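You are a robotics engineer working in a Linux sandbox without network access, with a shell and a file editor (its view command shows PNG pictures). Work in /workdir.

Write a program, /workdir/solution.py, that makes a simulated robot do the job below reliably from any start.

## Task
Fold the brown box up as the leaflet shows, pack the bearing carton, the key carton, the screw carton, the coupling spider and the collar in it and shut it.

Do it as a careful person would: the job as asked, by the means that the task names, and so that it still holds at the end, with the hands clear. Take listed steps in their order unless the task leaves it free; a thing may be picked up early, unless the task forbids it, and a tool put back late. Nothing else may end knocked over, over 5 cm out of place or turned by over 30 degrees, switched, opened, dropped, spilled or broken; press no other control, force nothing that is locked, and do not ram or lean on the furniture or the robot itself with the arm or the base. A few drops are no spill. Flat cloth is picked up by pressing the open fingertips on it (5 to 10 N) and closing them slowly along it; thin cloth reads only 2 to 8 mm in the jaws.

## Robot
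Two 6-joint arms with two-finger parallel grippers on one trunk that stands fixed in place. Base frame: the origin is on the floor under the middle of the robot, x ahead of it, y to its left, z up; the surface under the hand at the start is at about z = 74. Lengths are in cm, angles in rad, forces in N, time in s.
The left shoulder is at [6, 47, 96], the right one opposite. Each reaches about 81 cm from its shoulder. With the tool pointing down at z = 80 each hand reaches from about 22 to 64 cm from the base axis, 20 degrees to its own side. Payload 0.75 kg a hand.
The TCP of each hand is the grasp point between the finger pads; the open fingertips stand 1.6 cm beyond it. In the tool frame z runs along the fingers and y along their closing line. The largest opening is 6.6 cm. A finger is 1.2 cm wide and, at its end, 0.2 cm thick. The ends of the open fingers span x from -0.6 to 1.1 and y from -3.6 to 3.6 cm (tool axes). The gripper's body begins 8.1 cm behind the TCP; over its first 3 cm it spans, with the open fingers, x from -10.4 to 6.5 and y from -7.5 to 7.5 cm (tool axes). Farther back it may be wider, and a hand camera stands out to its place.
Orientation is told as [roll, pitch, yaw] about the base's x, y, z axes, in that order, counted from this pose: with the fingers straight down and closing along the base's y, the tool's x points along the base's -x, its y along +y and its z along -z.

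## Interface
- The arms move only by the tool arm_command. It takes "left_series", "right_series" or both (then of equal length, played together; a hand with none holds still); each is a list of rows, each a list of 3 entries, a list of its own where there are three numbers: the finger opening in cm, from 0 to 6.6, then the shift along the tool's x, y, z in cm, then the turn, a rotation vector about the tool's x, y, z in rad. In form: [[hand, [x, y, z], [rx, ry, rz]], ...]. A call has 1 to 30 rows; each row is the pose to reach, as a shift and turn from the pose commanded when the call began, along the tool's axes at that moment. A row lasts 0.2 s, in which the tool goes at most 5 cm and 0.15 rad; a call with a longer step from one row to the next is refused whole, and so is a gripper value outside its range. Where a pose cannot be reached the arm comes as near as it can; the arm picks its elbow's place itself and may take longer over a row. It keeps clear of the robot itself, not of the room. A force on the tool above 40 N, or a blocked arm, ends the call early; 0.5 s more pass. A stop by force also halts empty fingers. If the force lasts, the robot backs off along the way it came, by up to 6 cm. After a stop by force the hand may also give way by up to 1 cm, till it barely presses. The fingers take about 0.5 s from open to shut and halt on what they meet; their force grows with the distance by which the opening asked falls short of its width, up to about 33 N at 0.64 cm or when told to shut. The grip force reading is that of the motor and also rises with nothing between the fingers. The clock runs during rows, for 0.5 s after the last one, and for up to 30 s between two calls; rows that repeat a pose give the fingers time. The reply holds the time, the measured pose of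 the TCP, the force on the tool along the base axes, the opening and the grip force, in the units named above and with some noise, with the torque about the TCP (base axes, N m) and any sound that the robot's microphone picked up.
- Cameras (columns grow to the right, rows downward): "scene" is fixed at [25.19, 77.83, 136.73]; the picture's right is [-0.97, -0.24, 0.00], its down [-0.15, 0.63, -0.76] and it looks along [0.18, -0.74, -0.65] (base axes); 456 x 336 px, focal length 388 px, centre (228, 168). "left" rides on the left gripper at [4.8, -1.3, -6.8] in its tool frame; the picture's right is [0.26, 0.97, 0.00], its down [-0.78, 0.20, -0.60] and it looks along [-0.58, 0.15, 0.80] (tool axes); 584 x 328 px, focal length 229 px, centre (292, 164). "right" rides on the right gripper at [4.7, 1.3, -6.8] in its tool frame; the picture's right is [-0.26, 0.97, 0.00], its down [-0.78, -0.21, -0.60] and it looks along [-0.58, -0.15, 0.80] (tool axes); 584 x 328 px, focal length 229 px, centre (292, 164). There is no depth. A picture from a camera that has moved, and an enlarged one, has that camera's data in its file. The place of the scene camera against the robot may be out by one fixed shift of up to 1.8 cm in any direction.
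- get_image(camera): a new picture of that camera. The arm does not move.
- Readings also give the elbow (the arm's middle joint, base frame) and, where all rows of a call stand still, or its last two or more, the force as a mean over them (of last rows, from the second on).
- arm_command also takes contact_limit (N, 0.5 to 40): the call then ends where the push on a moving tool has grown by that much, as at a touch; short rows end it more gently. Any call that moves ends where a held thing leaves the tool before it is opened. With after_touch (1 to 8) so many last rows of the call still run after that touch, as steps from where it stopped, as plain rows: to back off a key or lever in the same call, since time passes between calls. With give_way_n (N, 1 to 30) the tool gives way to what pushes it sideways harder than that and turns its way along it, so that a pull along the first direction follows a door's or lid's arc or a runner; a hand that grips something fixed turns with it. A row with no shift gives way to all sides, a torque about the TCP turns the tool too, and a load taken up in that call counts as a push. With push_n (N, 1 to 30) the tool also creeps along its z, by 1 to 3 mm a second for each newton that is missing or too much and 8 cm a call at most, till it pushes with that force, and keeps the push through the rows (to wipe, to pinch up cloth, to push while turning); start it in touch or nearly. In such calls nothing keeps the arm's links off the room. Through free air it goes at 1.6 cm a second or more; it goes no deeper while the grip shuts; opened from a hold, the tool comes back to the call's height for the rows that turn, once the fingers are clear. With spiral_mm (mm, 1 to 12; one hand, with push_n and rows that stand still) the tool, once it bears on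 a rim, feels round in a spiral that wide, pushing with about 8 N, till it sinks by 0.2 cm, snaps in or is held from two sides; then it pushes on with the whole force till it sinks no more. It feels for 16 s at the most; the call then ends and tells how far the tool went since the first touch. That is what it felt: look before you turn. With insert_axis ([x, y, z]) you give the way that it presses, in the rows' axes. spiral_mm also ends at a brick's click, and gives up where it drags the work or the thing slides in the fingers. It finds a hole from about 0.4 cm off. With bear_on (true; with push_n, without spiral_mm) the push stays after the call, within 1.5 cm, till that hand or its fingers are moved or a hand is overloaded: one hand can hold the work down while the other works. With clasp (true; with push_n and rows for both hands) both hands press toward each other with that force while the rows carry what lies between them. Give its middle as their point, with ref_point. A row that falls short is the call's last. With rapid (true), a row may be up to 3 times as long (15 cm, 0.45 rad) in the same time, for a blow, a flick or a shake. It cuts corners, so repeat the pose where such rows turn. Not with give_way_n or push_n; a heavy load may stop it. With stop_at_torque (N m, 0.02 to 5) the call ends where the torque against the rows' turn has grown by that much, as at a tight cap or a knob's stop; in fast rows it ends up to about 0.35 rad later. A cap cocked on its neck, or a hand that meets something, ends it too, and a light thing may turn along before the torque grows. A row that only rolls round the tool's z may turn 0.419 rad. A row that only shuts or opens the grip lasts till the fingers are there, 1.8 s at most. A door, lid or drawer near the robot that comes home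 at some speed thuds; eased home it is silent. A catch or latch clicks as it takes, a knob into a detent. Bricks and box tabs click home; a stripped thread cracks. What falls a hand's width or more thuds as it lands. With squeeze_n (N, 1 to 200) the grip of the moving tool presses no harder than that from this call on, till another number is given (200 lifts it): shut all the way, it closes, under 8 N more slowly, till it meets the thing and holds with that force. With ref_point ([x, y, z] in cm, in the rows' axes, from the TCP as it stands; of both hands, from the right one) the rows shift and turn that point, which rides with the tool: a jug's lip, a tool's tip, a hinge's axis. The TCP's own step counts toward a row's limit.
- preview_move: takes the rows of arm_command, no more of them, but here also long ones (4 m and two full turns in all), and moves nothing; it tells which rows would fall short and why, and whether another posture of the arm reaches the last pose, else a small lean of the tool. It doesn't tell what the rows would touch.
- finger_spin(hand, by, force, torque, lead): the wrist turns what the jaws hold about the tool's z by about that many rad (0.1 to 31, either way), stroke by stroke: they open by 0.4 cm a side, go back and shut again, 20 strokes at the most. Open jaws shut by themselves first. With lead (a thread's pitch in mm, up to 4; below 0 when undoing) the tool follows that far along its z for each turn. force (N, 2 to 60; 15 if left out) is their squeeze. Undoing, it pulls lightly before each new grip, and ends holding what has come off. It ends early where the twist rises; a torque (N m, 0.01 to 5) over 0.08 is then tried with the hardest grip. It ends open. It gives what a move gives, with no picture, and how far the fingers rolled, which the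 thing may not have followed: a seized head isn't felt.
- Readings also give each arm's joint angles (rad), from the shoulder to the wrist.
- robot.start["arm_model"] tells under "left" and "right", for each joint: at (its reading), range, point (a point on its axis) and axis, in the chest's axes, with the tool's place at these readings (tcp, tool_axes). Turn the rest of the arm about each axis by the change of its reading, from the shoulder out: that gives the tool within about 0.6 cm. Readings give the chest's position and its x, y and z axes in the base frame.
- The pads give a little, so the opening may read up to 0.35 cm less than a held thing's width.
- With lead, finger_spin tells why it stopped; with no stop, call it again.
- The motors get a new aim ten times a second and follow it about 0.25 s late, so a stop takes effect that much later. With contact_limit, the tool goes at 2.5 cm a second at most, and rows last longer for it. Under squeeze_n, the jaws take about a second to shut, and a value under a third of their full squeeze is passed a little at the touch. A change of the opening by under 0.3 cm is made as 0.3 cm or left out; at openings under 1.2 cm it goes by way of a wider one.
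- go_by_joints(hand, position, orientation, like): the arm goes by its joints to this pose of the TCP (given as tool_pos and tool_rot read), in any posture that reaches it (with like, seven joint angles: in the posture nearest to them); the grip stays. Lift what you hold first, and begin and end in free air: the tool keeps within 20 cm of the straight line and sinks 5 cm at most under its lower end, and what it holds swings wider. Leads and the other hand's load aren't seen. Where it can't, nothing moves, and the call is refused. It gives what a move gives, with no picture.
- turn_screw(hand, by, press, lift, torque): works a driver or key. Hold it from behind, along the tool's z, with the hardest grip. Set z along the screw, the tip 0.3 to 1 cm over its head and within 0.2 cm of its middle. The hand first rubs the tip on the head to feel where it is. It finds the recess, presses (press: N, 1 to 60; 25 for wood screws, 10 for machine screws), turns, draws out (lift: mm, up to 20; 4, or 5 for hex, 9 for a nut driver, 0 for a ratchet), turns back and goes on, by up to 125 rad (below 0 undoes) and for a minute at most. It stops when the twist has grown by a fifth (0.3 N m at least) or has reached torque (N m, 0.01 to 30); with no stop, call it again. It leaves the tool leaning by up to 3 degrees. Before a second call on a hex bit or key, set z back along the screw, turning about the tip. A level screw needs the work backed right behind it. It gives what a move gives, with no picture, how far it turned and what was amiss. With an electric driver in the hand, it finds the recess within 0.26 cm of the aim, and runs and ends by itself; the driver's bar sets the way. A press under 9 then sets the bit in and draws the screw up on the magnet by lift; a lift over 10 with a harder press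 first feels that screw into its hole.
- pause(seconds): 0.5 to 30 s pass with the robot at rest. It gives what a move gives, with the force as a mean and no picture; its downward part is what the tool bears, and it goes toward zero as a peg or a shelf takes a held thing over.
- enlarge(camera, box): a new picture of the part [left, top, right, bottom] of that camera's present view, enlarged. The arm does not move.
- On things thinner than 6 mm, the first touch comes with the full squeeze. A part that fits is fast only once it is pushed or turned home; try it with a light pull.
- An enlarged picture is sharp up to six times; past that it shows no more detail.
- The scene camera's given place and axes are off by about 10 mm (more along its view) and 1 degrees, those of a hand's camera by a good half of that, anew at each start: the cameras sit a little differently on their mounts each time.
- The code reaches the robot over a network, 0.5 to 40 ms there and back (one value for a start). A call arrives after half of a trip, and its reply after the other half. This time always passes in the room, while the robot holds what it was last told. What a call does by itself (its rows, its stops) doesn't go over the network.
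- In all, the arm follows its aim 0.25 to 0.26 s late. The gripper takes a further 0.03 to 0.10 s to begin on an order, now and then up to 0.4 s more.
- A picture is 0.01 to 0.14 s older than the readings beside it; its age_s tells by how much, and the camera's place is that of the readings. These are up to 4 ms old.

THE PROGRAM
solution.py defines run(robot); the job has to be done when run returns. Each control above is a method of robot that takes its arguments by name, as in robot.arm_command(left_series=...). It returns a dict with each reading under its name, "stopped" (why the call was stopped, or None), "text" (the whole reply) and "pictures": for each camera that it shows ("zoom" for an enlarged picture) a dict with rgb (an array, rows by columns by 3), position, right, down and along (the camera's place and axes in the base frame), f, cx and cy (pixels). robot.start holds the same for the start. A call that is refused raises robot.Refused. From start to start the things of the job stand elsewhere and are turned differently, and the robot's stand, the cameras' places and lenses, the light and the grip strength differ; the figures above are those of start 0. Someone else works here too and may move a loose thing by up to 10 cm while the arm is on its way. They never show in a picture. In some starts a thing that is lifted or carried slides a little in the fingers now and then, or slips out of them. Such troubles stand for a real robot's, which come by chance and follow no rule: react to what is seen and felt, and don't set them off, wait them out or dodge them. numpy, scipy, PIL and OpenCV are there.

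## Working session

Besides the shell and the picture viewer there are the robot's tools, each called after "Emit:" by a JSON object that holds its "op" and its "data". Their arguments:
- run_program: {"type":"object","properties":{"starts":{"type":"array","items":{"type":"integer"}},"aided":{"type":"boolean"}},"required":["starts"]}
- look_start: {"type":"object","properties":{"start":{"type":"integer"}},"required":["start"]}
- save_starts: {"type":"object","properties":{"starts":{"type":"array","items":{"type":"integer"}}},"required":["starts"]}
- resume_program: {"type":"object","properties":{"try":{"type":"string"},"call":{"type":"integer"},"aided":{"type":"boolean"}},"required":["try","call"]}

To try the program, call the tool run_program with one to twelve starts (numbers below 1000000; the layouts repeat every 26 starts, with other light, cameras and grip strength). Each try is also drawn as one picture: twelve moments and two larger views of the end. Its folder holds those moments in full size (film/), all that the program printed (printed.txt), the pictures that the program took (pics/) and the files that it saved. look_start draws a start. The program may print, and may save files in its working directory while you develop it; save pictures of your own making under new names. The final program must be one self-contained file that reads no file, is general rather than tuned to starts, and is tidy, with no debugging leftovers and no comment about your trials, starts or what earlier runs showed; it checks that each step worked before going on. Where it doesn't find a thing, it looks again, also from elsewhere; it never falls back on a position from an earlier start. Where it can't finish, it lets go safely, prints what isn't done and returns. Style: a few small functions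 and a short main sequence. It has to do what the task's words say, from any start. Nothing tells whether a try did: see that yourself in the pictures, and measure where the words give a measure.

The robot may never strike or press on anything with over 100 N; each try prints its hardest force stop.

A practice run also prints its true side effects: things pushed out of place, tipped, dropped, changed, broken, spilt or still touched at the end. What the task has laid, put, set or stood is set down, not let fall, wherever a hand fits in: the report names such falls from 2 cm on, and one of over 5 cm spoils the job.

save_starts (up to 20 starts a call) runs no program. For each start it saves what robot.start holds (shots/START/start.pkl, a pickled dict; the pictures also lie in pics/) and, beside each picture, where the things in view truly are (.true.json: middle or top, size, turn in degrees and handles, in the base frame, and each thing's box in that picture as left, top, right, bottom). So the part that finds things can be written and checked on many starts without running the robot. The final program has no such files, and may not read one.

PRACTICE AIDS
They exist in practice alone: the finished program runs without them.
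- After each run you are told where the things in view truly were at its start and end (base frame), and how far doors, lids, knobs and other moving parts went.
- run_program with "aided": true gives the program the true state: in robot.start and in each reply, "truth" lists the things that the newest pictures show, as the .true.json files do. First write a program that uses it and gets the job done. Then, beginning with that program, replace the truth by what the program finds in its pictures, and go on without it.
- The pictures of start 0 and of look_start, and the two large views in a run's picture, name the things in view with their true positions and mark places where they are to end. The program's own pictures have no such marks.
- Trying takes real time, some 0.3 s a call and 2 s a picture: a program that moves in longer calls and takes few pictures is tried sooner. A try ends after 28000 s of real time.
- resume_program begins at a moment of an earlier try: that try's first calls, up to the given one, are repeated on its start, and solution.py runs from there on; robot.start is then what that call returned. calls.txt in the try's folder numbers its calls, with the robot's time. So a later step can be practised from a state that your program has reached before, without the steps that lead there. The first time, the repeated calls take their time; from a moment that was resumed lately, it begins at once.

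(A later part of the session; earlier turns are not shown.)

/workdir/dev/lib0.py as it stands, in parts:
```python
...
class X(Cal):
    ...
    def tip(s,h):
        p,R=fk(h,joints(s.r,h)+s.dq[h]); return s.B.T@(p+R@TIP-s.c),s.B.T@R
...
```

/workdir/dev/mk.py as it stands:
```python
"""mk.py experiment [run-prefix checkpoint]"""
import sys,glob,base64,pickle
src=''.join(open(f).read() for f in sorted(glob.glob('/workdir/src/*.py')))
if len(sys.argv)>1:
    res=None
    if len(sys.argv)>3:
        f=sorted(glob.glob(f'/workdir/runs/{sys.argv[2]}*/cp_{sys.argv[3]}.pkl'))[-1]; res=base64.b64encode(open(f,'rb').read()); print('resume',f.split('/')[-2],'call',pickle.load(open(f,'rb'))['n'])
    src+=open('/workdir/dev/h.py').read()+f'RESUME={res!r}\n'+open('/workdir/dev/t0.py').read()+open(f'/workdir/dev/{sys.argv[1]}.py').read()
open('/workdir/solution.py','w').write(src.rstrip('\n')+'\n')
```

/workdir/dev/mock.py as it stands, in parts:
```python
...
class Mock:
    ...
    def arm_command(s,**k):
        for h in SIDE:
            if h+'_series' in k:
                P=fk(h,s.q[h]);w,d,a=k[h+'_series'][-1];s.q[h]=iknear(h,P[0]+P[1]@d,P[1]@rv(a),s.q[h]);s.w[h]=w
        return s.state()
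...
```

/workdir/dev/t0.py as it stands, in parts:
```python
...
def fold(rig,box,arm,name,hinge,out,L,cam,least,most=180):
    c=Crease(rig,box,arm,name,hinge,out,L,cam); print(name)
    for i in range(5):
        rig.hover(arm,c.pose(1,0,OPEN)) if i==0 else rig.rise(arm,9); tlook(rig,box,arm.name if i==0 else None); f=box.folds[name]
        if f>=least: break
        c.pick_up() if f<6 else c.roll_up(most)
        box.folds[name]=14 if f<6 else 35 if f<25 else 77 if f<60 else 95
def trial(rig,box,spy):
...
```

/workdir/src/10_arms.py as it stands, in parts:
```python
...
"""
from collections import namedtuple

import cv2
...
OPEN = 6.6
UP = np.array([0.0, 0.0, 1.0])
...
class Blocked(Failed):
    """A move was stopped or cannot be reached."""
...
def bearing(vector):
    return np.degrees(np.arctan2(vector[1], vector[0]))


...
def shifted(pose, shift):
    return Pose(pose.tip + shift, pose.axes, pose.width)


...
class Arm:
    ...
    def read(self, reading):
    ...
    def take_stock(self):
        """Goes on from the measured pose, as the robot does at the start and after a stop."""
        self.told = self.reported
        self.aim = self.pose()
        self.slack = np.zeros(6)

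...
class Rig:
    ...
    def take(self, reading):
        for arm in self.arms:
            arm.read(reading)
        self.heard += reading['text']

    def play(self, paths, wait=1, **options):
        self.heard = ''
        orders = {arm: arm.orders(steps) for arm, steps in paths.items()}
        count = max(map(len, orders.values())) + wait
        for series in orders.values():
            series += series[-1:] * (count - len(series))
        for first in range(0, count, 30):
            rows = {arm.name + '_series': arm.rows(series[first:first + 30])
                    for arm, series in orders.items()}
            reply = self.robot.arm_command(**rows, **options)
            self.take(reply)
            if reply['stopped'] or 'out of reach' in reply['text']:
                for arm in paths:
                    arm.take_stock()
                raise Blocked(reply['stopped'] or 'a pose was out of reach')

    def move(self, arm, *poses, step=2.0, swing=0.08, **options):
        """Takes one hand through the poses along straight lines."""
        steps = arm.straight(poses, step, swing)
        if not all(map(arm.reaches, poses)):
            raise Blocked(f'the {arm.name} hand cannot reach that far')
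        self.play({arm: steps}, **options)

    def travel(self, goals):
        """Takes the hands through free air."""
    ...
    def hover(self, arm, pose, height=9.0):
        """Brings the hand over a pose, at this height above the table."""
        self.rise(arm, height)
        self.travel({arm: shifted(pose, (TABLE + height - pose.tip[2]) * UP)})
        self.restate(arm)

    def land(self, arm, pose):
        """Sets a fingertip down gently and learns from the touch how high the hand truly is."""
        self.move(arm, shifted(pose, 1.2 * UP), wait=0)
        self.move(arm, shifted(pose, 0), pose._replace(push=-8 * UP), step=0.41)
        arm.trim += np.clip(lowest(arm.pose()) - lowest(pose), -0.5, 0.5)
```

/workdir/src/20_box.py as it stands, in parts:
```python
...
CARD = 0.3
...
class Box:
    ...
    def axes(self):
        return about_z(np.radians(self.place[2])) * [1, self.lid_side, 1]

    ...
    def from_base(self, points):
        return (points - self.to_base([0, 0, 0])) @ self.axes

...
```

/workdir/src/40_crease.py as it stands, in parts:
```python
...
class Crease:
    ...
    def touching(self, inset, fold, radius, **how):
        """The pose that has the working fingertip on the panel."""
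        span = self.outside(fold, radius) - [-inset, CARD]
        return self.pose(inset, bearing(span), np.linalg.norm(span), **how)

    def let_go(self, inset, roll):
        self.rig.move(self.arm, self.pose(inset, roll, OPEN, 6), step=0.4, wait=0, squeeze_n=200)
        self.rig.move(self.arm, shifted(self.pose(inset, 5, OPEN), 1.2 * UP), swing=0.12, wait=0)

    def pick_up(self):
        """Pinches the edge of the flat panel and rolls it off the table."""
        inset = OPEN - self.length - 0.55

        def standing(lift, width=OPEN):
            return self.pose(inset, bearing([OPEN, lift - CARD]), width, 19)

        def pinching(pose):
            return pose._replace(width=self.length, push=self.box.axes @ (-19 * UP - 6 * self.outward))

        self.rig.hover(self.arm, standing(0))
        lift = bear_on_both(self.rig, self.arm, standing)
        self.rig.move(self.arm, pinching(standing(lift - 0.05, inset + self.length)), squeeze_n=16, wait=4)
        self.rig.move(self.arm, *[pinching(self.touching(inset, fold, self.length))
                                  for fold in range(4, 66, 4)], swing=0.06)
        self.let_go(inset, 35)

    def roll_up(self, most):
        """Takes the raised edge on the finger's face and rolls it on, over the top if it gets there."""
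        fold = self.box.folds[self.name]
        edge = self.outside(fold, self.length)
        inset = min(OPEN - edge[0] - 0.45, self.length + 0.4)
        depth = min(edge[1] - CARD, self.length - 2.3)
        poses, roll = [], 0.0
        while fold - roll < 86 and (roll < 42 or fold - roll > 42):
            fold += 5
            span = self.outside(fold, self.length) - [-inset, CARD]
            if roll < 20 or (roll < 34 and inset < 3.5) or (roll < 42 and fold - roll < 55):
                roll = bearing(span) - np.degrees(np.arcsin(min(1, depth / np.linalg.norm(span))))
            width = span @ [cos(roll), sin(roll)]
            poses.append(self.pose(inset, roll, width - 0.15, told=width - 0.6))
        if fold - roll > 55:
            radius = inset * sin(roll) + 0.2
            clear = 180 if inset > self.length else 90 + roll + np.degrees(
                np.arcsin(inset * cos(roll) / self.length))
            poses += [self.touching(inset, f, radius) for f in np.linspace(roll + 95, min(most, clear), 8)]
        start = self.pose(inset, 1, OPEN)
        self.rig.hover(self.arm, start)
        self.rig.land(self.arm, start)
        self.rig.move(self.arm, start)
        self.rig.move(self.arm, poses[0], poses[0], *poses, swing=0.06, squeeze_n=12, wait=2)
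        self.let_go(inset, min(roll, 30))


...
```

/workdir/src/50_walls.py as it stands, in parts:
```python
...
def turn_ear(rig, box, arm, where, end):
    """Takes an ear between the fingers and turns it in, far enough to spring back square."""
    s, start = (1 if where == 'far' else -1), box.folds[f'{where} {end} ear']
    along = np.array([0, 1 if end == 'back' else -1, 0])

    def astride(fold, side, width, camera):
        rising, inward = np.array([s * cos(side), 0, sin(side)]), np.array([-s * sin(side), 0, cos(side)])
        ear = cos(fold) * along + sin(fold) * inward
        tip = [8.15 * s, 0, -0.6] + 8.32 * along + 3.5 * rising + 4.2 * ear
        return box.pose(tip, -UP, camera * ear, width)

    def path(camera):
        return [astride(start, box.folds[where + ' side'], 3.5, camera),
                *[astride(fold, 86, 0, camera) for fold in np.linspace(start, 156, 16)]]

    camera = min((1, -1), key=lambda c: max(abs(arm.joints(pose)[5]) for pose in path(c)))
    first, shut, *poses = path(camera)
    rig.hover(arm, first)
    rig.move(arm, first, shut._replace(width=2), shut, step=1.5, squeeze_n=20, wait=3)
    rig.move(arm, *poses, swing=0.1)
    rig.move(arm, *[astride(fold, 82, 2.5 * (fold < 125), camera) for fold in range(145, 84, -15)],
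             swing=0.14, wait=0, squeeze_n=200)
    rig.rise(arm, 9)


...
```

```bash
cd /workdir
python - <<'E'
p='src/40_crease.py';s=open(p).read()
s=s.replace('''            poses += [self.touching(inset, f, radius) for f in np.linspace(roll + 95, min(most, clear), 8)]
''','''            poses += [self.touching(inset, f, radius) for f in np.linspace(roll + 95, min(most, clear), 8)]
            poses.append(poses[-1]._replace(push=-22 * UP))
''')
s=s.replace('''swing=0.06, squeeze_n=12, wait=2)
''','''swing=0.06, squeeze_n=12, wait=2)
        self.rig.robot.pause(seconds=10 if fold - roll > 55 else 3)
''')
s=s.replace('''for fold in range(4, 66, 4)], swing=0.06)
''','''for fold in range(4, 66, 4)], swing=0.06, wait=15)
''')
open(p,'w').write(s)
p='dev/t1.py';s=open(p).read().replace('70,146','82,165');open(p,'w').write(s)
p='dev/t0.py';s=open(p).read().replace('77 if f<60','86 if f<60');open(p,'w').write(s)
p='src/50_walls.py';s=open(p).read()
s=s.replace("np.linspace(start, 156, 16)","np.linspace(start, 154, 16)").replace("rig.move(arm, *poses, swing=0.1)\n","rig.move(arm, *poses, swing=0.1, wait=20)\n").replace("astride(fold, 86, 0","astride(fold, 88, 0").replace("astride(fold, 82, 2.5","astride(fold, 87, 2.5")
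open(p,'w').write(s)
E
python dev/mk.py t1 && python dev/mock.py 17
```

```text
far side
CHECKPOINT far 59
near side
inner wall
CHECKPOINT sides 128
CHECKPOINT ears 182
CHECKPOINT raised 195
CHECKPOINT front 213
```

Emit:
{"op": "run_program", "data": {"starts": [17], "aided": true}}

```text
start 17: the program ran to its end; ended at 104 s after 64 calls; force stops 1, the hardest at 40 N; side effects: spares box is still touched; picture: runs/042_start17/film.png
truly, at the start (base frame, cm): brown box middle [34.8, 2.0, 74.1], turned 2.0 degrees; bearing carton middle [59.6, 17.3, 74.9], turned -93.0 degrees; brown box inside top [34.8, 2.2, 74.3], turned 2.0 degrees; key carton middle [54.4, 9.2, 74.9], turned -106.0 degrees; screw carton middle [57.0, -0.6, 75.0], turned 59.0 degrees; coupling spider middle [59.1, -12.1, 74.8], turned 162.0 degrees; collar middle [57.5, -25.2, 74.8], turned -1.0 degrees; brown box inner wall middle [35.5, -14.5, 74.1], turned to 0.0 degrees (shut 90.0, open 0.0); brown box wall top middle [35.4, -11.8, 74.1], turned to -0.0 degrees (shut 90.0, open 0.0); brown box front wall middle [35.2, -9.0, 74.1], turned to -0.0 degrees (shut 90.0, open 0.0); brown box left front ear middle [24.7, -9.7, 74.1], turned to -0.0 degrees (shut 90.0, open 0.0); brown box lid middle [33.8, 23.6, 74.1], turned to 0.0 degrees (shut 90.0, open 0.0); brown box back wall middle [34.3, 13.1, 74.1], turned to -0.0 degrees (shut 90.0, open 0.0); brown box right front ear middle [45.8, -8.7, 74.1], turned to -0.0 degrees (shut 90.0, open 0.0); brown box right lid wing middle [43.4, 24.4, 74.1], turned to 0.0 degrees (shut 90.0, open 0.0); brown box right back ear middle [44.8, 13.5, 74.1], turned to 0.0 degrees (shut 90.0, open 0.0)
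truly, at the end (base frame, cm): brown box middle [29.9, -7.9, 74.1], turned 0.0 degrees; bearing carton middle [59.6, 17.3, 74.9], turned -93.0 degrees; brown box inside top [29.9, -7.7, 74.3], turned 0.0 degrees; key carton middle [54.4, 9.2, 74.9], turned -106.0 degrees; screw carton middle [57.0, -0.6, 75.0], turned 59.0 degrees; coupling spider middle [59.1, -12.1, 74.8], turned 162.0 degrees; collar middle [57.5, -25.2, 74.8], turned -1.0 degrees; brown box right side middle [40.5, -7.9, 74.2], turned to 0.7 degrees (shut 90.0, open 0.0); brown box right front ear middle [40.5, -19.1, 74.2], turned to 0.4 degrees (shut 90.0, open 0.0); brown box right back ear middle [40.5, 3.1, 74.2], turned to 1.1 degrees (shut 90.0, open 0.0); brown box front wall middle [29.9, -19.0, 74.2], turned to 0.4 degrees (shut 90.0, open 0.0); brown box back wall middle [29.9, 3.2, 74.1], turned to 0.0 degrees (shut 90.0, open 0.0); yellow hex key middle [30.5, 41.5, 80.0], turned -90.0 degrees; brown box wall top middle [29.9, -21.7, 74.2], turned to -0.1 degrees (shut 90.0, open 0.0); brown box inner wall middle [29.9, -24.4, 74.2], turned to -0.0 degrees (shut 90.0, open 0.0); brown box left side middle [19.3, -7.9, 74.2], turned to 0.3 degrees (shut 90.0, open 0.0)
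truly, parts that move: brown box inner wall turns from 90 (shut) to 0 (open) degrees: 0 at the start, 0 to 0 on the way, -0 at the end; brown box wall top turns from 90 (shut) to 0 (open) degrees: -0 at the start, -0.1 to -0 on the way, -0.1 at the end; brown box front wall turns from 90 (shut) to 0 (open) degrees: -0 at the start, -0 to 0.7 on the way, 0.4 at the end; brown box left front ear turns from 90 (shut) to 0 (open) degrees: -0 at the start, -0 to 0.2 on the way, 0.2 at the end; brown box lid turns from 90 (shut) to 0 (open) degrees: 0 at the start, 0 to 0 on the way, 0 at the end; brown box back wall turns from 90 (shut) to 0 (open) degrees: -0 at the start, -0 to 0.1 on the way, 0 at the end; brown box right front ear turns from 90 (shut) to 0 (open) degrees: -0 at the start, -0 to 0.4 on the way, 0.4 at the end; brown box right lid wing turns from 90 (shut) to 0 (open) degrees: 0 at the start, 0 to 0 on the way, 0 at the end
```

```bash
cd /workdir && ./o "" 170 | grep -v "g0 $"
```

```text
11 drag r e[-0.3 0.0 -0.1] F[2 5 12] w6.58 g0 @33.8 -6.6 2.0
far side
24 pick_up r e[-0.3 -0.1 -0.4] F[4 3 24] w4.93 g0 @33.0 -7.0 2.7
25 pick_up r e[-0.2 -0.2 -0.7] F[5 2 22] w4.51 g0 @32.6 -7.1 2.2
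37 pick_up r e[0.1 -0.2 -0.5] F[7 2 19] w5.66 g14 @32.5 -7.4 2.2
38 pick_up r e[-0.1 -0.4 -0.7] F[6 0 21] w4.51 g0 @31.5 -7.6 1.4
50 pick_up r e[0.3 -0.1 -0.4] F[12 7 19] w5.66 g13 
51 pick_up r e[-0.1 -0.4 -0.7] F[5 1 22] w4.51 g0 @30.4 -7.9 0.0
54 let_go r e[0.0 -0.1 -0.1] F[-5 -5 2] w6.61 g0 @30.1 -7.9 0.3
63 pick_up r e[0.0 -0.1 -0.4] F[10 6 21] w6.08 g13 
64 pick_up r e[1.3 -0.2 -2.5] F[-1 -0 0] w6.08 g1  stopped in row 2 (right hand): the force on the tool passed its limit at 40 N (the readings are from after the stop); t
FAILED stopped in row 2 (right hand): the force on the tool passed its limit at 40 N (the readings are from after the stop); the commanded pose is now the measured one ['
```

```bash
cd /workdir && ./o "" 170; ./o 036 170 | head -30;  ./o 035 170 | head -40; diff <(sed -n '/^class Crease/,/^CORNER/p' runs/035_start17/solution.py) <(sed -n '/^class Crease/,/^CORNER/p' solution.py); grep -n "def pick_up" -A16 runs/034*/solution.py | head -60; ls runs
```

```text
11 drag r e[-0.3 0.0 -0.1] F[2 5 12] w6.58 g0 @33.8 -6.6 2.0
far side
24 pick_up r e[-0.3 -0.1 -0.4] F[4 3 24] w4.93 g0 @33.0 -7.0 2.7
25 pick_up r e[-0.2 -0.2 -0.7] F[5 2 22] w4.51 g0 @32.6 -7.1 2.2
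26 pick_up r e[-0.2 -0.2 -0.6] F[5 2 22] w4.51 g0 
27 let_go r e[-0.0 -0.3 -0.2] F[-3 -3 4] w6.52 g0 
28 let_go r e[0.0 -0.1 -0.1] F[-5 -6 2] w6.58 g0 
37 pick_up r e[0.1 -0.2 -0.5] F[7 2 19] w5.66 g14 @32.5 -7.4 2.2
38 pick_up r e[-0.1 -0.4 -0.7] F[6 0 21] w4.51 g0 @31.5 -7.6 1.4
39 pick_up r e[-0.1 -0.4 -0.7] F[6 0 21] w4.51 g0 
40 let_go r e[0.1 -0.4 -0.3] F[-1 -3 4] w6.50 g0 
41 let_go r e[0.0 -0.1 -0.1] F[-5 -4 2] w6.58 g0 
50 pick_up r e[0.3 -0.1 -0.4] F[12 7 19] w5.66 g13 
51 pick_up r e[-0.1 -0.4 -0.7] F[5 1 22] w4.51 g0 @30.4 -7.9 0.0
52 pick_up r e[-0.1 -0.4 -0.7] F[5 0 22] w4.51 g0 
53 let_go r e[0.1 -0.4 -0.2] F[-2 -4 3] w6.55 g0 
54 let_go r e[0.0 -0.1 -0.1] F[-5 -5 2] w6.61 g0 @30.1 -7.9 0.3
63 pick_up r e[0.0 -0.1 -0.4] F[10 6 21] w6.08 g13 
64 pick_up r e[1.3 -0.2 -2.5] F[-1 -0 0] w6.08 g1  stopped in row 2 (right hand): the force on the tool passed its limit at 40 N (the readings are from after the stop); t
FAILED stopped in row 2 (right hand): the force on the tool passed its limit at 40 N (the readings are from after the stop); the commanded pose is now the measured one ['
near side
100 pick_up r e[-0.4 -0.2 -0.3] F[-6 -1 15] w5.38 g12 @37.8 -9.1 0.3
101 pick_up r e[-0.4 -0.3 -0.7] F[-11 -6 22] w4.48 g0 ns=5
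102 let_go r e[-0.0 -0.1 -0.2] F[4 4 2] w6.52 g0 @38.4 -9.0 0.7
103 let_go r e[0.0 0.1 -0.0] F[3 4 -3] w6.61 g0 
112 pick_up r e[-0.1 -0.2 -0.3] F[-3 0 16] w5.52 g13 
113 pick_up r e[-0.3 -0.4 -0.6] F[-10 -8 24] w4.90 g2 ns=63
114 let_go r e[-0.0 -0.1 -0.3] F[4 5 2] w6.55 g0 ns=30 @38.9 -9.2 -0.3
115 let_go r e[-0.1 0.1 0.0] F[3 4 -4] w6.61 g0 
121 roll_up r e[-0.1 -0.2 -0.1] F[-3 -4 24] w6.55 g0 
122 roll_up r e[-0.8 -0.4 0.4] F[-6 -5 23] w2.55 g0 ns=115
123 roll_up r e[-0.3 -0.4 -0.1] F[-3 -3 23] w1.15 g1 nfe=-7 ns=138 nbe=-6
124 let_go r e[0.2 0.1 0.0] F[4 4 5] w6.52 g0 nfe=-2 ns=75 nbe=-2 @39.2 -8.9 0.0
125 let_go r e[-0.0 0.0 -0.0] F[4 4 -3] w6.58 g0 
134 drag r e[-0.1 -0.3 -0.2] F[-0 -1 8] w6.58 g0 @34.5 -5.4 -2.9
inner wall
146 pick_up r e[-0.2 -0.3 -0.4] F[-1 -5 8] w4.59 g6 @34.1 -5.1 -2.3
147 pick_up r e[-0.4 -0.0 -0.8] F[-4 -10 18] w4.45 g2 iw=40 wt=8 @34.2 -4.2 -1.4
148 let_go r e[-0.3 0.2 -0.5] F[3 6 -1] w6.55 g0 iw=15 wt=-0 @34.3 -3.8 -1.4
149 let_go r e[0.2 0.1 0.2] F[3 4 -3] w6.58 g0 
CHECKPOINT sides 151
162 turn_ear l e[-0.1 0.2 -0.4] F[6 -5 0] w0.22 g19 fs=88 @34.4 -3.8 -2.5
163 turn_ear l e[-0.4 -0.1 -0.4] F[-8 9 -0] w0.22 g19 fbe=156
164 turn_ear l e[-0.4 -0.1 -0.4] F[-8 8 -1] w0.22 g19 
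165 turn_ear l e[-0.1 -0.1 -0.5] F[6 -8 -2] w2.55 g0 fbe=83 fs=73
169 turn_ear l e[0.0 -0.0 0.0] F[-2 2 3] w0.20 g25 ns=90
170 turn_ear l e[-0.1 0.3 -0.1] F[-5 11 4] w0.20 g25 nbe=155
171 turn_ear l e[-0.1 0.3 -0.1] F[-5 11 4] w0.20 g25 
172 turn_ear l e[-0.0 -0.1 -0.1] F[5 -6 -3] w2.49 g0 ns=75 nbe=82
188 turn_ear r e[-0.1 -0.1 -0.2] F[2 1 -1] w0.20 g22 
69 drag r e[-0.5 0.4 -0.2] F[3 6 11] w6.58 g0 @37.9 -8.3 1.2
78 drag r e[-0.5 0.3 -0.2] F[-4 -3 16] w6.52 g0 @37.8 -8.8 0.9
87 drag r e[-0.3 0.1 -0.2] F[-4 -1 17] w6.52 g0 @38.1 -8.9 0.8
CHECKPOINT far 88
near side s17 lift 0.01 trim 0.05 F 5 6 12
w5.24 g13 F15 | 5:5 dw-0.84 g14 F-10 -7 23 | 10:9 dw-0.85 g14 F-10 -6 22 | 15:14 dw-0.82 g14 F-10 -5 22 | 20:18 dw-0.82 g13 F-10 -5 21 | 25:22 dw-0.83 g15 F-10 -5 20 | 30
near wing s17 lift 0.09 trim 0.54 F 7 -7 9
w4.31 g11 F13 | 5:4 dw-1.77 g12 F-10 4 20 | 10:8 dw-1.77 g11 F-10 4 20 | 15:11 dw-1.74 g11 F-10 4 19 | 20:15 dw-1.73 g11 F-11 4 19 | 25:19 dw-1.68 g10 F-11 5 20 | 30:22 d
flap s17 lift 0.08 trim 0.53 F 8 -5 11
w4.20 g10 F13 | 5:3 dw-1.85 g10 F-4 9 21 | 10:6 dw-1.86 g10 F-5 9 20 | 15:10 dw-1.83 g9 F-5 9 20 | 20:13 dw-1.79 g9 F-5 10 20 | 25:17 dw-1.77 g8 F-5 9 21 | 30:20 dw-1.73 
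far wing s17 lift -0.02 trim 0.42 F -6 2 24
w5.46 g17 F23 | 5:4 dw-0.62 g16 F13 -4 20 | 10:9 dw-0.63 g16 F12 -4 21 | 15:13 dw-0.62 g14 F12 -5 19 | 20:18 dw-0.61 g14 F10 -4 20 | 25:23 dw-0.62 g14 F9 -3 19 | 30:28 dw
31,32c31,32
<         self.rig.move(self.arm, self.pose(inset, roll, OPEN, 8), self.pose(inset, 5, OPEN, 8),
<                       shifted(self.pose(inset, 5, OPEN), 1.9 * UP), squeeze_n=200)
---
>         self.rig.move(self.arm, self.pose(inset, roll, OPEN, 6), step=0.4, wait=0, squeeze_n=200)
>         self.rig.move(self.arm, shifted(self.pose(inset, 5, OPEN), 1.2 * UP), swing=0.12, wait=0)
38,39c38,42
<         def standing(lift, width=OPEN, told=None):
<             return self.pose(inset, bearing([OPEN, lift - CARD]), width, 18, told)
---
>         def standing(lift, width=OPEN):
>             return self.pose(inset, bearing([OPEN, lift - CARD]), width, 19)
> 
>         def pinching(pose):
>             return pose._replace(width=self.length, push=self.box.axes @ (-19 * UP - 6 * self.outward))
43,46c46,48
<         self.rig.move(self.arm, standing(lift - 0.05, inset + self.length, 3.8), squeeze_n=11, wait=4)
<         self.rig.move(self.arm, standing(lift + 0.1, inset + self.length, 3.8), swing=0.008)
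<         self.rig.move(self.arm, *[self.touching(inset, fold, self.length, press=18, told=3.8)
<                                   for fold in range(8, 62, 4)], swing=0.06)
---
>         self.rig.move(self.arm, pinching(standing(lift - 0.05, inset + self.length)), squeeze_n=16, wait=4)
>         self.rig.move(self.arm, *[pinching(self.touching(inset, fold, self.length))
>                                   for fold in range(4, 66, 4)], swing=0.06, wait=15)
56c58
<         while roll < 45 and fold - roll < 86:
---
>         while fold - roll < 86 and (roll < 42 or fold - roll > 42):
59c61
<             if roll < 20 or (roll < 34 and inset < 3.5) or fold - roll < 55:
---
>             if roll < 20 or (roll < 34 and inset < 3.5) or (roll < 42 and fold - roll < 55):
67a70
>             poses.append(poses[-1]._replace(push=-22 * UP))
72a76
>         self.rig.robot.pause(seconds=10 if fold - roll > 55 else 3)
423:    def pick_up(self):
424-        """Pinches the edge of the flat panel and rolls it off the table."""
425-        inset = OPEN - self.length - 0.55
426-
427-        def standing(lift, width=OPEN, told=None):
428-            return self.pose(inset, bearing([OPEN, lift - CARD]), width, 18, told)
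429-
430-        self.rig.hover(self.arm, standing(0))
431-        lift = bear_on_both(self.rig, self.arm, standing)
432-        self.rig.move(self.arm, standing(lift - 0.05, inset + self.length, 3.8), squeeze_n=11, wait=4)
433-        self.rig.move(self.arm, standing(lift + 0.1, inset + self.length, 3.8), swing=0.008)
434-        self.rig.move(self.arm, *[self.touching(inset, fold, self.length, press=18, told=3.8)
435-                                  for fold in range(8, 62, 4)], swing=0.06)
436-        self.let_go(inset, 35)
437-
438-    def roll_up(self, most):
439-        """Takes the raised edge on the finger's face and rolls it on, over the top if it gets there."""
003_start2
004_start2
005_start9
006_start17
006_start3
006_start9
007_start17
008_start17
009_start17
010_start17
011_start17
012_start17
013_start17
014_start17
015_start17
016_start17
017_start17
018_start17
019_start17
020_start17
021_start17
022_start17
023_start17
024_start17
025_start17
026_start17
027_start17
028_start17
029_start17
030_start17
031_start17
032_start17
032_start2
032_start8
033_start17
034_start17
035_start17
036_start17
037_start17
038_start17
039_start17
040_start17
041_start17
042_start17
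```

```bash
cd /workdir && python - <<'E'
p='src/40_crease.py';s=open(p).read()
a=s.index('    def pick_up');b=s.index('    def roll_up')
s=s[:a]+'''    def outer_tip(self):
        """Where the working fingertip is."""
        pose = self.arm.pose()
        tips = self.box.from_base(pose.tip + np.outer([-0.5, 0.5], pose.width * pose.axes[:, 1]))
        return max((np.array([(tip - self.hinge) @ self.outward, tip[2]]) for tip in tips),
                   key=lambda point: point[0])

    def pick_up(self):
        """Slides a fingertip up to the edge of the flat panel, pinches it and rolls it up."""
        rig, arm, inset = self.rig, self.arm, OPEN - self.length
        outward = self.box.axes @ self.outward

        def standing(lift, gap=0.0, press=19.0, inward=4.0):
            pose = shifted(self.pose(inset, bearing([OPEN, lift - CARD]), OPEN),
                           gap * outward - min(lift, 0) * UP)
            return pose._replace(push=-press * UP - inward * outward)

        def pinching(pose):
            return pose._replace(width=self.length - 0.3, push=-20 * UP - 5 * outward)

        rig.hover(arm, standing(-0.4, 0.6))
        rig.land(arm, standing(-0.4, 0.6))
        rig.move(arm, standing(-0.4, -0.3, 6), step=0.3)
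        print('   edge at', self.outer_tip(), 'trim', round(arm.trim, 2))
        self.box.place[:2] += (self.outer_tip()[0] - self.length) * outward[:2]
        rig.move(arm, standing(-0.3))
        ground = self.outer_tip()[1]
        rig.robot.verbose = False
        for lift in np.arange(-0.2, 0.6, 0.08):
            rig.move(arm, standing(lift), wait=0)
            gap = self.outer_tip()[1] - ground
            print(f'{lift:.2f}:{gap:.2f} T{np.cross(outward, UP) @ arm.torque:.2f}', end=' | ')
            if gap > 0.03:
                break
        print(); rig.robot.verbose = not MOCK
        rig.move(arm, standing(lift - gap))
        rig.move(arm, pinching(standing(lift - gap)), squeeze_n=12, wait=4)
        rig.move(arm, pinching(standing(lift + 0.2)), swing=0.008, wait=0)
        for part in (range(6, 30, 3), range(30, 64, 4)):
            rig.move(arm, *[pinching(self.touching(inset, fold, self.length)) for fold in part], swing=0.06)
        rig.robot.pause(seconds=3)
        self.let_go(inset, 35)

'''+s[b:]
open(p,'w').write(s)
E
python dev/mk.py t1 && python dev/mock.py 17 | grep -v "edge at\|T-*0"
```

```text
far side
CHECKPOINT far 69
near side
inner wall
CHECKPOINT sides 144
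CHECKPOINT ears 198
CHECKPOINT raised 211
CHECKPOINT front 229
```

Emit:
{"op": "run_program", "data": {"starts": [17], "aided": true}}

```text
start 17: the program ran to its end; ended at 67 s after 43 calls; force stops 0; side effects: spares box is still touched; picture: runs/043_start17/film.png
truly, at the start (base frame, cm): brown box middle [34.8, 2.0, 74.1], turned 2.0 degrees; bearing carton middle [59.6, 17.3, 74.9], turned -93.0 degrees; brown box inside top [34.8, 2.2, 74.3], turned 2.0 degrees; key carton middle [54.4, 9.2, 74.9], turned -106.0 degrees; screw carton middle [57.0, -0.6, 75.0], turned 59.0 degrees; coupling spider middle [59.1, -12.1, 74.8], turned 162.0 degrees; collar middle [57.5, -25.2, 74.8], turned -1.0 degrees; brown box inner wall middle [35.5, -14.5, 74.1], turned to 0.0 degrees (shut 90.0, open 0.0); brown box wall top middle [35.4, -11.8, 74.1], turned to -0.0 degrees (shut 90.0, open 0.0); brown box front wall middle [35.2, -9.0, 74.1], turned to -0.0 degrees (shut 90.0, open 0.0); brown box left front ear middle [24.7, -9.7, 74.1], turned to -0.0 degrees (shut 90.0, open 0.0); brown box lid middle [33.8, 23.6, 74.1], turned to 0.0 degrees (shut 90.0, open 0.0); brown box back wall middle [34.3, 13.1, 74.1], turned to -0.0 degrees (shut 90.0, open 0.0); brown box right front ear middle [45.8, -8.7, 74.1], turned to -0.0 degrees (shut 90.0, open 0.0); brown box right lid wing middle [43.4, 24.4, 74.1], turned to 0.0 degrees (shut 90.0, open 0.0); brown box right back ear middle [44.8, 13.5, 74.1], turned to 0.0 degrees (shut 90.0, open 0.0)
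truly, at the end (base frame, cm): brown box middle [32.8, -7.2, 74.2], turned 0.0 degrees; bearing carton middle [59.6, 17.3, 74.9], turned -93.0 degrees; key carton middle [54.4, 9.2, 74.9], turned -106.0 degrees; screw carton middle [57.0, -0.6, 75.0], turned 59.0 degrees; coupling spider middle [59.1, -12.1, 74.8], turned 162.0 degrees; collar middle [57.5, -25.2, 74.8], turned -1.0 degrees; brown box right side middle [42.3, -7.2, 76.2], turned to 56.3 degrees (shut 90.0, open 0.0); brown box right front ear middle [42.3, -18.4, 76.2], turned to 0.1 degrees (shut 90.0, open 0.0); brown box right back ear middle [42.3, 3.8, 76.2], turned to 0.3 degrees (shut 90.0, open 0.0); brown box front wall middle [32.8, -18.3, 74.2], turned to 0.7 degrees (shut 90.0, open 0.0); brown box back wall middle [32.8, 3.9, 74.2], turned to 0.1 degrees (shut 90.0, open 0.0); yellow hex key middle [30.5, 41.5, 80.0], turned -90.0 degrees; brown box wall top middle [32.8, -21.0, 74.2], turned to 0.0 degrees (shut 90.0, open 0.0); brown box inner wall middle [32.8, -23.7, 74.3], turned to -0.0 degrees (shut 90.0, open 0.0); brown box left side middle [22.3, -7.2, 74.2], turned to 0.2 degrees (shut 90.0, open 0.0); brown box left front ear middle [22.3, -18.4, 74.2], turned to 0.3 degrees (shut 90.0, open 0.0)
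truly, parts that move: brown box inner wall turns from 90 (shut) to 0 (open) degrees: 0 at the start, 0 to 0 on the way, -0 at the end; brown box wall top turns from 90 (shut) to 0 (open) degrees: -0 at the start, -0 to -0 on the way, 0 at the end; brown box front wall turns from 90 (shut) to 0 (open) degrees: -0 at the start, -0 to 0.8 on the way, 0.7 at the end; brown box left front ear turns from 90 (shut) to 0 (open) degrees: -0 at the start, -0 to 0.3 on the way, 0.3 at the end; brown box lid turns from 90 (shut) to 0 (open) degrees: 0 at the start, 0 to 0 on the way, 0 at the end; brown box back wall turns from 90 (shut) to 0 (open) degrees: -0 at the start, -0 to 0.1 on the way, 0.1 at the end; brown box right front ear turns from 90 (shut) to 0 (open) degrees: -0 at the start, -0 to 0.1 on the way, 0.1 at the end; brown box right lid wing turns from 90 (shut) to 0 (open) degrees: 0 at the start, 0 to 0 on the way, 0 at the end
```

```bash
cd /workdir && ./o "" 170 | grep -v "g0 $"
```

```text
11 drag r e[-0.3 0.0 -0.1] F[-0 3 9] w6.58 g0 @33.9 -6.7 1.7
far side
   edge at [4.99 0.14] trim -0.24
-0.20:-0.00 T0.67 | -0.12:-0.01 T0.59 | -0.04:-0.01 T0.59 | 0.04:-0.00 T0.51 | 0.12:0.01 T-0.48 | 0.20:0.06 T-0.75 | 
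30 pick_up r e[-0.1 -0.2 -0.2] F[2 -2 25] w6.36 g12 
31 pick_up r e[-0.1 -0.1 -0.2] F[8 5 21] w6.36 g12 fs=2
32 pick_up r e[-0.0 -0.2 -0.1] F[8 6 21] w6.19 g10 fs=25
33 pick_up r e[-0.2 -0.1 -0.4] F[4 2 24] w4.40 g0 fs=13
36 let_go r e[0.1 -0.2 -0.2] F[-3 -5 1] w6.61 g0 @33.4 -7.0 1.0
43 roll_up r e[0.6 -0.3 0.1] F[1 1 3] w4.68 g2 fs=57 @32.9 -7.2 0.0 stopped in row 25 (right hand): the held thing left the tool; the commanded pose is now the measured o
FAILED stopped in row 25 (right hand): the held thing left the tool; the commanded pose is now the measured one ['run', 'trial', 's_far', 'fold', 'roll_up', 'move', 'play
```

```bash
cd /workdir && python - <<'E'
p='src/10_arms.py';s=open(p).read()
a=s.index('    def play');b=s.index('    def move')
s=s[:a]+'''    def play(self, paths, wait=1, **options):
        self.heard = ''
        orders = {arm: arm.orders(steps) for arm, steps in paths.items()}
        count, done = max(map(len, orders.values())) + wait, 0
        for series in orders.values():
            series += series[-1:] * (count - len(series))
        while done < count:
            rows = {arm.name + '_series': arm.rows(series[done:done + 30])
                    for arm, series in orders.items()}
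            reply = self.robot.arm_command(**rows, **options)
            self.take(reply)
            let_slip = re.search(r'row (\\d+).*left the tool', reply['text'])
            if let_slip and len(paths) == 1:
                arm, = paths
                arm.told = arm.reported
                done += max(int(let_slip[1]) - 1, 1)
            elif reply['stopped'] or 'out of reach' in reply['text']:
                for arm in paths:
                    arm.take_stock()
                raise Blocked(reply['stopped'] or 'a pose was out of reach')
            else:
                done += 30

'''+s[b:]
s=s.replace('from collections import namedtuple\n','import re\nfrom collections import namedtuple\n')
open(p,'w').write(s)
p='src/40_crease.py';s=open(p).read()
s=s.replace("width=self.length - 0.3, push=-20 * UP - 5 * outward","width=self.length - 0.6, push=-20 * UP - 7 * outward").replace("squeeze_n=12, wait=4","squeeze_n=16, wait=3")
open(p,'w').write(s)
E
python dev/mk.py t1 && python dev/mock.py 17 | grep -v "edge at\|T-*0" | tail -1
```

```text
CHECKPOINT front 229
```

Emit:
{"op": "run_program", "data": {"starts": [17], "aided": true}}

```text
start 17: the program ran to its end; ended at 343 s after 178 calls; force stops 1, the hardest at 40 N; side effects: spares box is still touched; spares box left side is still touched; picture: runs/044_start17/film.png
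truly, at the start (base frame, cm): brown box middle [34.8, 2.0, 74.1], turned 2.0 degrees; bearing carton middle [59.6, 17.3, 74.9], turned -93.0 degrees; brown box inside top [34.8, 2.2, 74.3], turned 2.0 degrees; key carton middle [54.4, 9.2, 74.9], turned -106.0 degrees; screw carton middle [57.0, -0.6, 75.0], turned 59.0 degrees; coupling spider middle [59.1, -12.1, 74.8], turned 162.0 degrees; collar middle [57.5, -25.2, 74.8], turned -1.0 degrees; brown box inner wall middle [35.5, -14.5, 74.1], turned to 0.0 degrees (shut 90.0, open 0.0); brown box wall top middle [35.4, -11.8, 74.1], turned to -0.0 degrees (shut 90.0, open 0.0); brown box front wall middle [35.2, -9.0, 74.1], turned to -0.0 degrees (shut 90.0, open 0.0); brown box left front ear middle [24.7, -9.7, 74.1], turned to -0.0 degrees (shut 90.0, open 0.0); brown box lid middle [33.8, 23.6, 74.1], turned to 0.0 degrees (shut 90.0, open 0.0); brown box back wall middle [34.3, 13.1, 74.1], turned to -0.0 degrees (shut 90.0, open 0.0); brown box right front ear middle [45.8, -8.7, 74.1], turned to -0.0 degrees (shut 90.0, open 0.0); brown box right lid wing middle [43.4, 24.4, 74.1], turned to 0.0 degrees (shut 90.0, open 0.0); brown box right back ear middle [44.8, 13.5, 74.1], turned to 0.0 degrees (shut 90.0, open 0.0)
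truly, at the end (base frame, cm): brown box middle [40.7, -7.2, 74.1], turned 2.0 degrees; bearing carton middle [59.6, 17.3, 74.9], turned -93.0 degrees; brown box inside top [40.7, -7.0, 74.3], turned 2.0 degrees; key carton middle [54.4, 9.2, 74.9], turned -106.0 degrees; screw carton middle [57.0, -0.6, 75.0], turned 59.0 degrees; coupling spider middle [59.1, -12.1, 74.8], turned 162.0 degrees; collar middle [57.5, -25.2, 74.8], turned -1.0 degrees; brown box left side middle [32.2, -7.4, 76.5], turned to 81.4 degrees (shut 90.0, open 0.0); brown box left back ear middle [31.9, 3.6, 76.5], turned to -0.5 degrees (shut 90.0, open 0.0); brown box front wall middle [41.1, -18.3, 74.2], turned to 0.1 degrees (shut 90.0, open 0.0); brown box back wall middle [40.4, 3.9, 74.1], turned to 0.0 degrees (shut 90.0, open 0.0); brown box right side middle [49.2, -6.9, 76.5], turned to 82.4 degrees (shut 90.0, open 0.0); brown box wall top middle [41.1, -21.0, 74.2], turned to -0.1 degrees (shut 90.0, open 0.0); yellow hex key middle [30.5, 41.5, 80.0], turned -90.0 degrees; brown box inner wall middle [41.2, -23.7, 74.2], turned to -0.1 degrees (shut 90.0, open 0.0); brown box right front ear middle [49.6, -18.2, 76.5], turned to -1.0 degrees (shut 90.0, open 0.0)
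truly, parts that move: brown box inner wall turns from 90 (shut) to 0 (open) degrees: 0 at the start, -0.1 to 0 on the way, -0.1 at the end; brown box wall top turns from 90 (shut) to 0 (open) degrees: -0 at the start, -0.1 to -0 on the way, -0.1 at the end; brown box front wall turns from 90 (shut) to 0 (open) degrees: -0 at the start, -0 to 0.9 on the way, 0.1 at the end; brown box left front ear turns from 90 (shut) to 0 (open) degrees: -0 at the start, -5.6 to 0.2 on the way, -0.5 at the end; brown box lid turns from 90 (shut) to 0 (open) degrees: 0 at the start, 0 to 0 on the way, 0 at the end; brown box back wall turns from 90 (shut) to 0 (open) degrees: -0 at the start, -0 to 0.3 on the way, 0 at the end; brown box right front ear turns from 90 (shut) to 0 (open) degrees: -0 at the start, -8.4 to 0.1 on the way, -1 at the end; brown box right lid wing turns from 90 (shut) to 0 (open) degrees: 0 at the start, 0 to 0.1 on the way, 0.1 at the end
```

```bash
cd /workdir && ./o "" 170 | grep -v "g0 $"
```

```text
11 drag r e[-0.3 0.0 -0.1] F[1 3 10] w6.61 g0 @33.7 -6.7 2.0
far side
   edge at [5.   0.11] trim -0.25
-0.20:-0.00 T0.60 | -0.12:0.01 T0.64 | -0.04:0.00 T0.62 | 0.04:0.01 T0.57 | 0.12:0.01 T-0.47 | 0.20:0.07 T-0.77 | 
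30 pick_up r e[-0.1 -0.3 -0.1] F[2 -3 27] w6.30 g15 
31 pick_up r e[-0.1 -0.3 -0.2] F[10 4 23] w6.30 g14 fs=3
32 pick_up r e[-0.0 -0.3 -0.1] F[9 6 22] w6.13 g14 fs=25
33 pick_up r e[-0.1 -0.2 -0.6] F[6 3 21] w3.89 g0 fs=13 @33.3 -6.9 1.7
36 let_go r e[0.0 -0.2 -0.2] F[-5 -5 2] w6.61 g0 @32.8 -7.0 1.0
43 roll_up r e[0.6 -0.2 0.1] F[1 -0 0] w4.59 g0 fs=27 @31.9 -7.0 -0.2 stopped in row 25 (right hand): the held thing left the tool; the commanded pose is now the measured
46 let_go r e[-0.1 0.1 0.3] F[-3 -4 1] w6.61 g0 @31.4 -7.0 -0.5
54 roll_up r e[2.1 -0.2 1.2] F[8 6 19] w3.84 g12 fs=73 @30.5 -7.2 -1.4
55 roll_up r e[1.7 -0.3 1.2] F[7 1 35] w3.84 g12 fs=78
57 let_go r e[0.3 -0.3 0.2] F[-1 -4 3] w6.52 g0 fs=45 @30.0 -7.1 -1.7
58 let_go r e[0.0 -0.2 -0.0] F[-6 -5 2] w6.61 g0 @29.6 -7.1 -2.2
65 roll_up r e[0.5 -0.0 0.2] F[3 1 18] w1.62 g5 fs=135
66 roll_up r e[0.5 -0.0 0.2] F[2 0 17] w1.62 g6 ffe=-3 fbe=-3
68 let_go r e[0.0 -0.1 0.2] F[-1 -3 3] w6.50 g0 fs=81 @29.2 -7.1 -2.4
76 roll_up r e[1.0 -0.2 0.2] F[1 -4 25] w3.58 g4 ffe=-6 fbe=-6 fs=139
78 let_go r e[0.1 -0.3 0.1] F[2 0 5] w6.58 g0 ffe=-1 fbe=-1 fs=84 @28.7 -7.1 -3.1
88 drag r e[-0.6 0.3 -0.2] F[-6 -1 17] w6.55 g0 @37.2 -6.7 1.2
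97 drag r e[-0.9 0.7 -0.2] F[-3 1 16] w6.58 g0 @37.6 -7.2 1.7
115 drag r e[-0.8 0.4 -0.2] F[-4 0 17] w6.58 g0 @37.7 -7.5 1.7
CHECKPOINT far 116
near side
   edge at [5.43 0.08] trim -0.28
-0.20:-0.02 T0.88 | -0.12:-0.02 T0.84 | -0.04:0.00 T0.41 | 0.04:0.01 T-0.73 | 0.12:0.04 T-0.74 | 
132 pick_up r e[0.4 -0.2 -0.1] F[-5 -4 23] w5.77 g15 
133 pick_up r e[0.4 -0.2 -0.1] F[-8 -7 25] w5.74 g14 ns=3
134 pick_up r e[0.3 -0.2 -0.2] F[-8 -7 24] w5.63 g14 ns=23
135 pick_up r e[-0.2 -0.2 -0.7] F[-9 -2 22] w3.84 g0 ns=14 @38.1 -7.6 1.4
137 let_go r e[-0.1 -0.1 -0.1] F[3 5 6] w6.47 g0 @38.7 -7.7 0.2
138 let_go r e[0.0 0.1 -0.1] F[4 5 -4] w6.58 g0 @38.9 -7.7 1.0
145 roll_up r e[-0.5 -0.3 -0.0] F[-9 -9 24] w4.93 g6 ns=64
147 let_go r e[-0.2 -0.0 0.1] F[2 2 7] w6.47 g0 ns=34
148 let_go r e[-0.1 0.1 -0.0] F[4 5 -3] w6.61 g0 @39.2 -7.6 1.0
155 roll_up r e[-0.4 -0.2 0.0] F[-4 -2 26] w1.26 g0 ns=131
158 let_go r e[0.0 0.0 0.1] F[4 3 6] w6.50 g0 ns=78
166 roll_up r e[-1.0 0.0 0.0] F[-2 1 27] w3.39 g6 nfe=-4 ns=136 nbe=-4
168 let_go r e[-0.1 0.2 0.0] F[-4 -3 9] w6.52 g0 nfe=-1 ns=81 nbe=-1 @40.1 -7.3 1.4
176 roll_up r e[-1.0 0.1 0.0] F[-4 -2 24] w3.61 g6 nfe=-6 ns=137 nbe=-6
178 let_go r e[0.0 0.3 -0.3] F[2 3 3] w5.88 g0 nfe=-0 ns=81 nbe=-0 @40.7 -7.2 1.7 stopped in row 4 (right hand): the force on the tool passed its limit at 40 N (the readi
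FAILED stopped in row 4 (right hand): the force on the tool passed its limit at 40 N (the readings are from after the stop); the commanded pose is now the measured one ['
```

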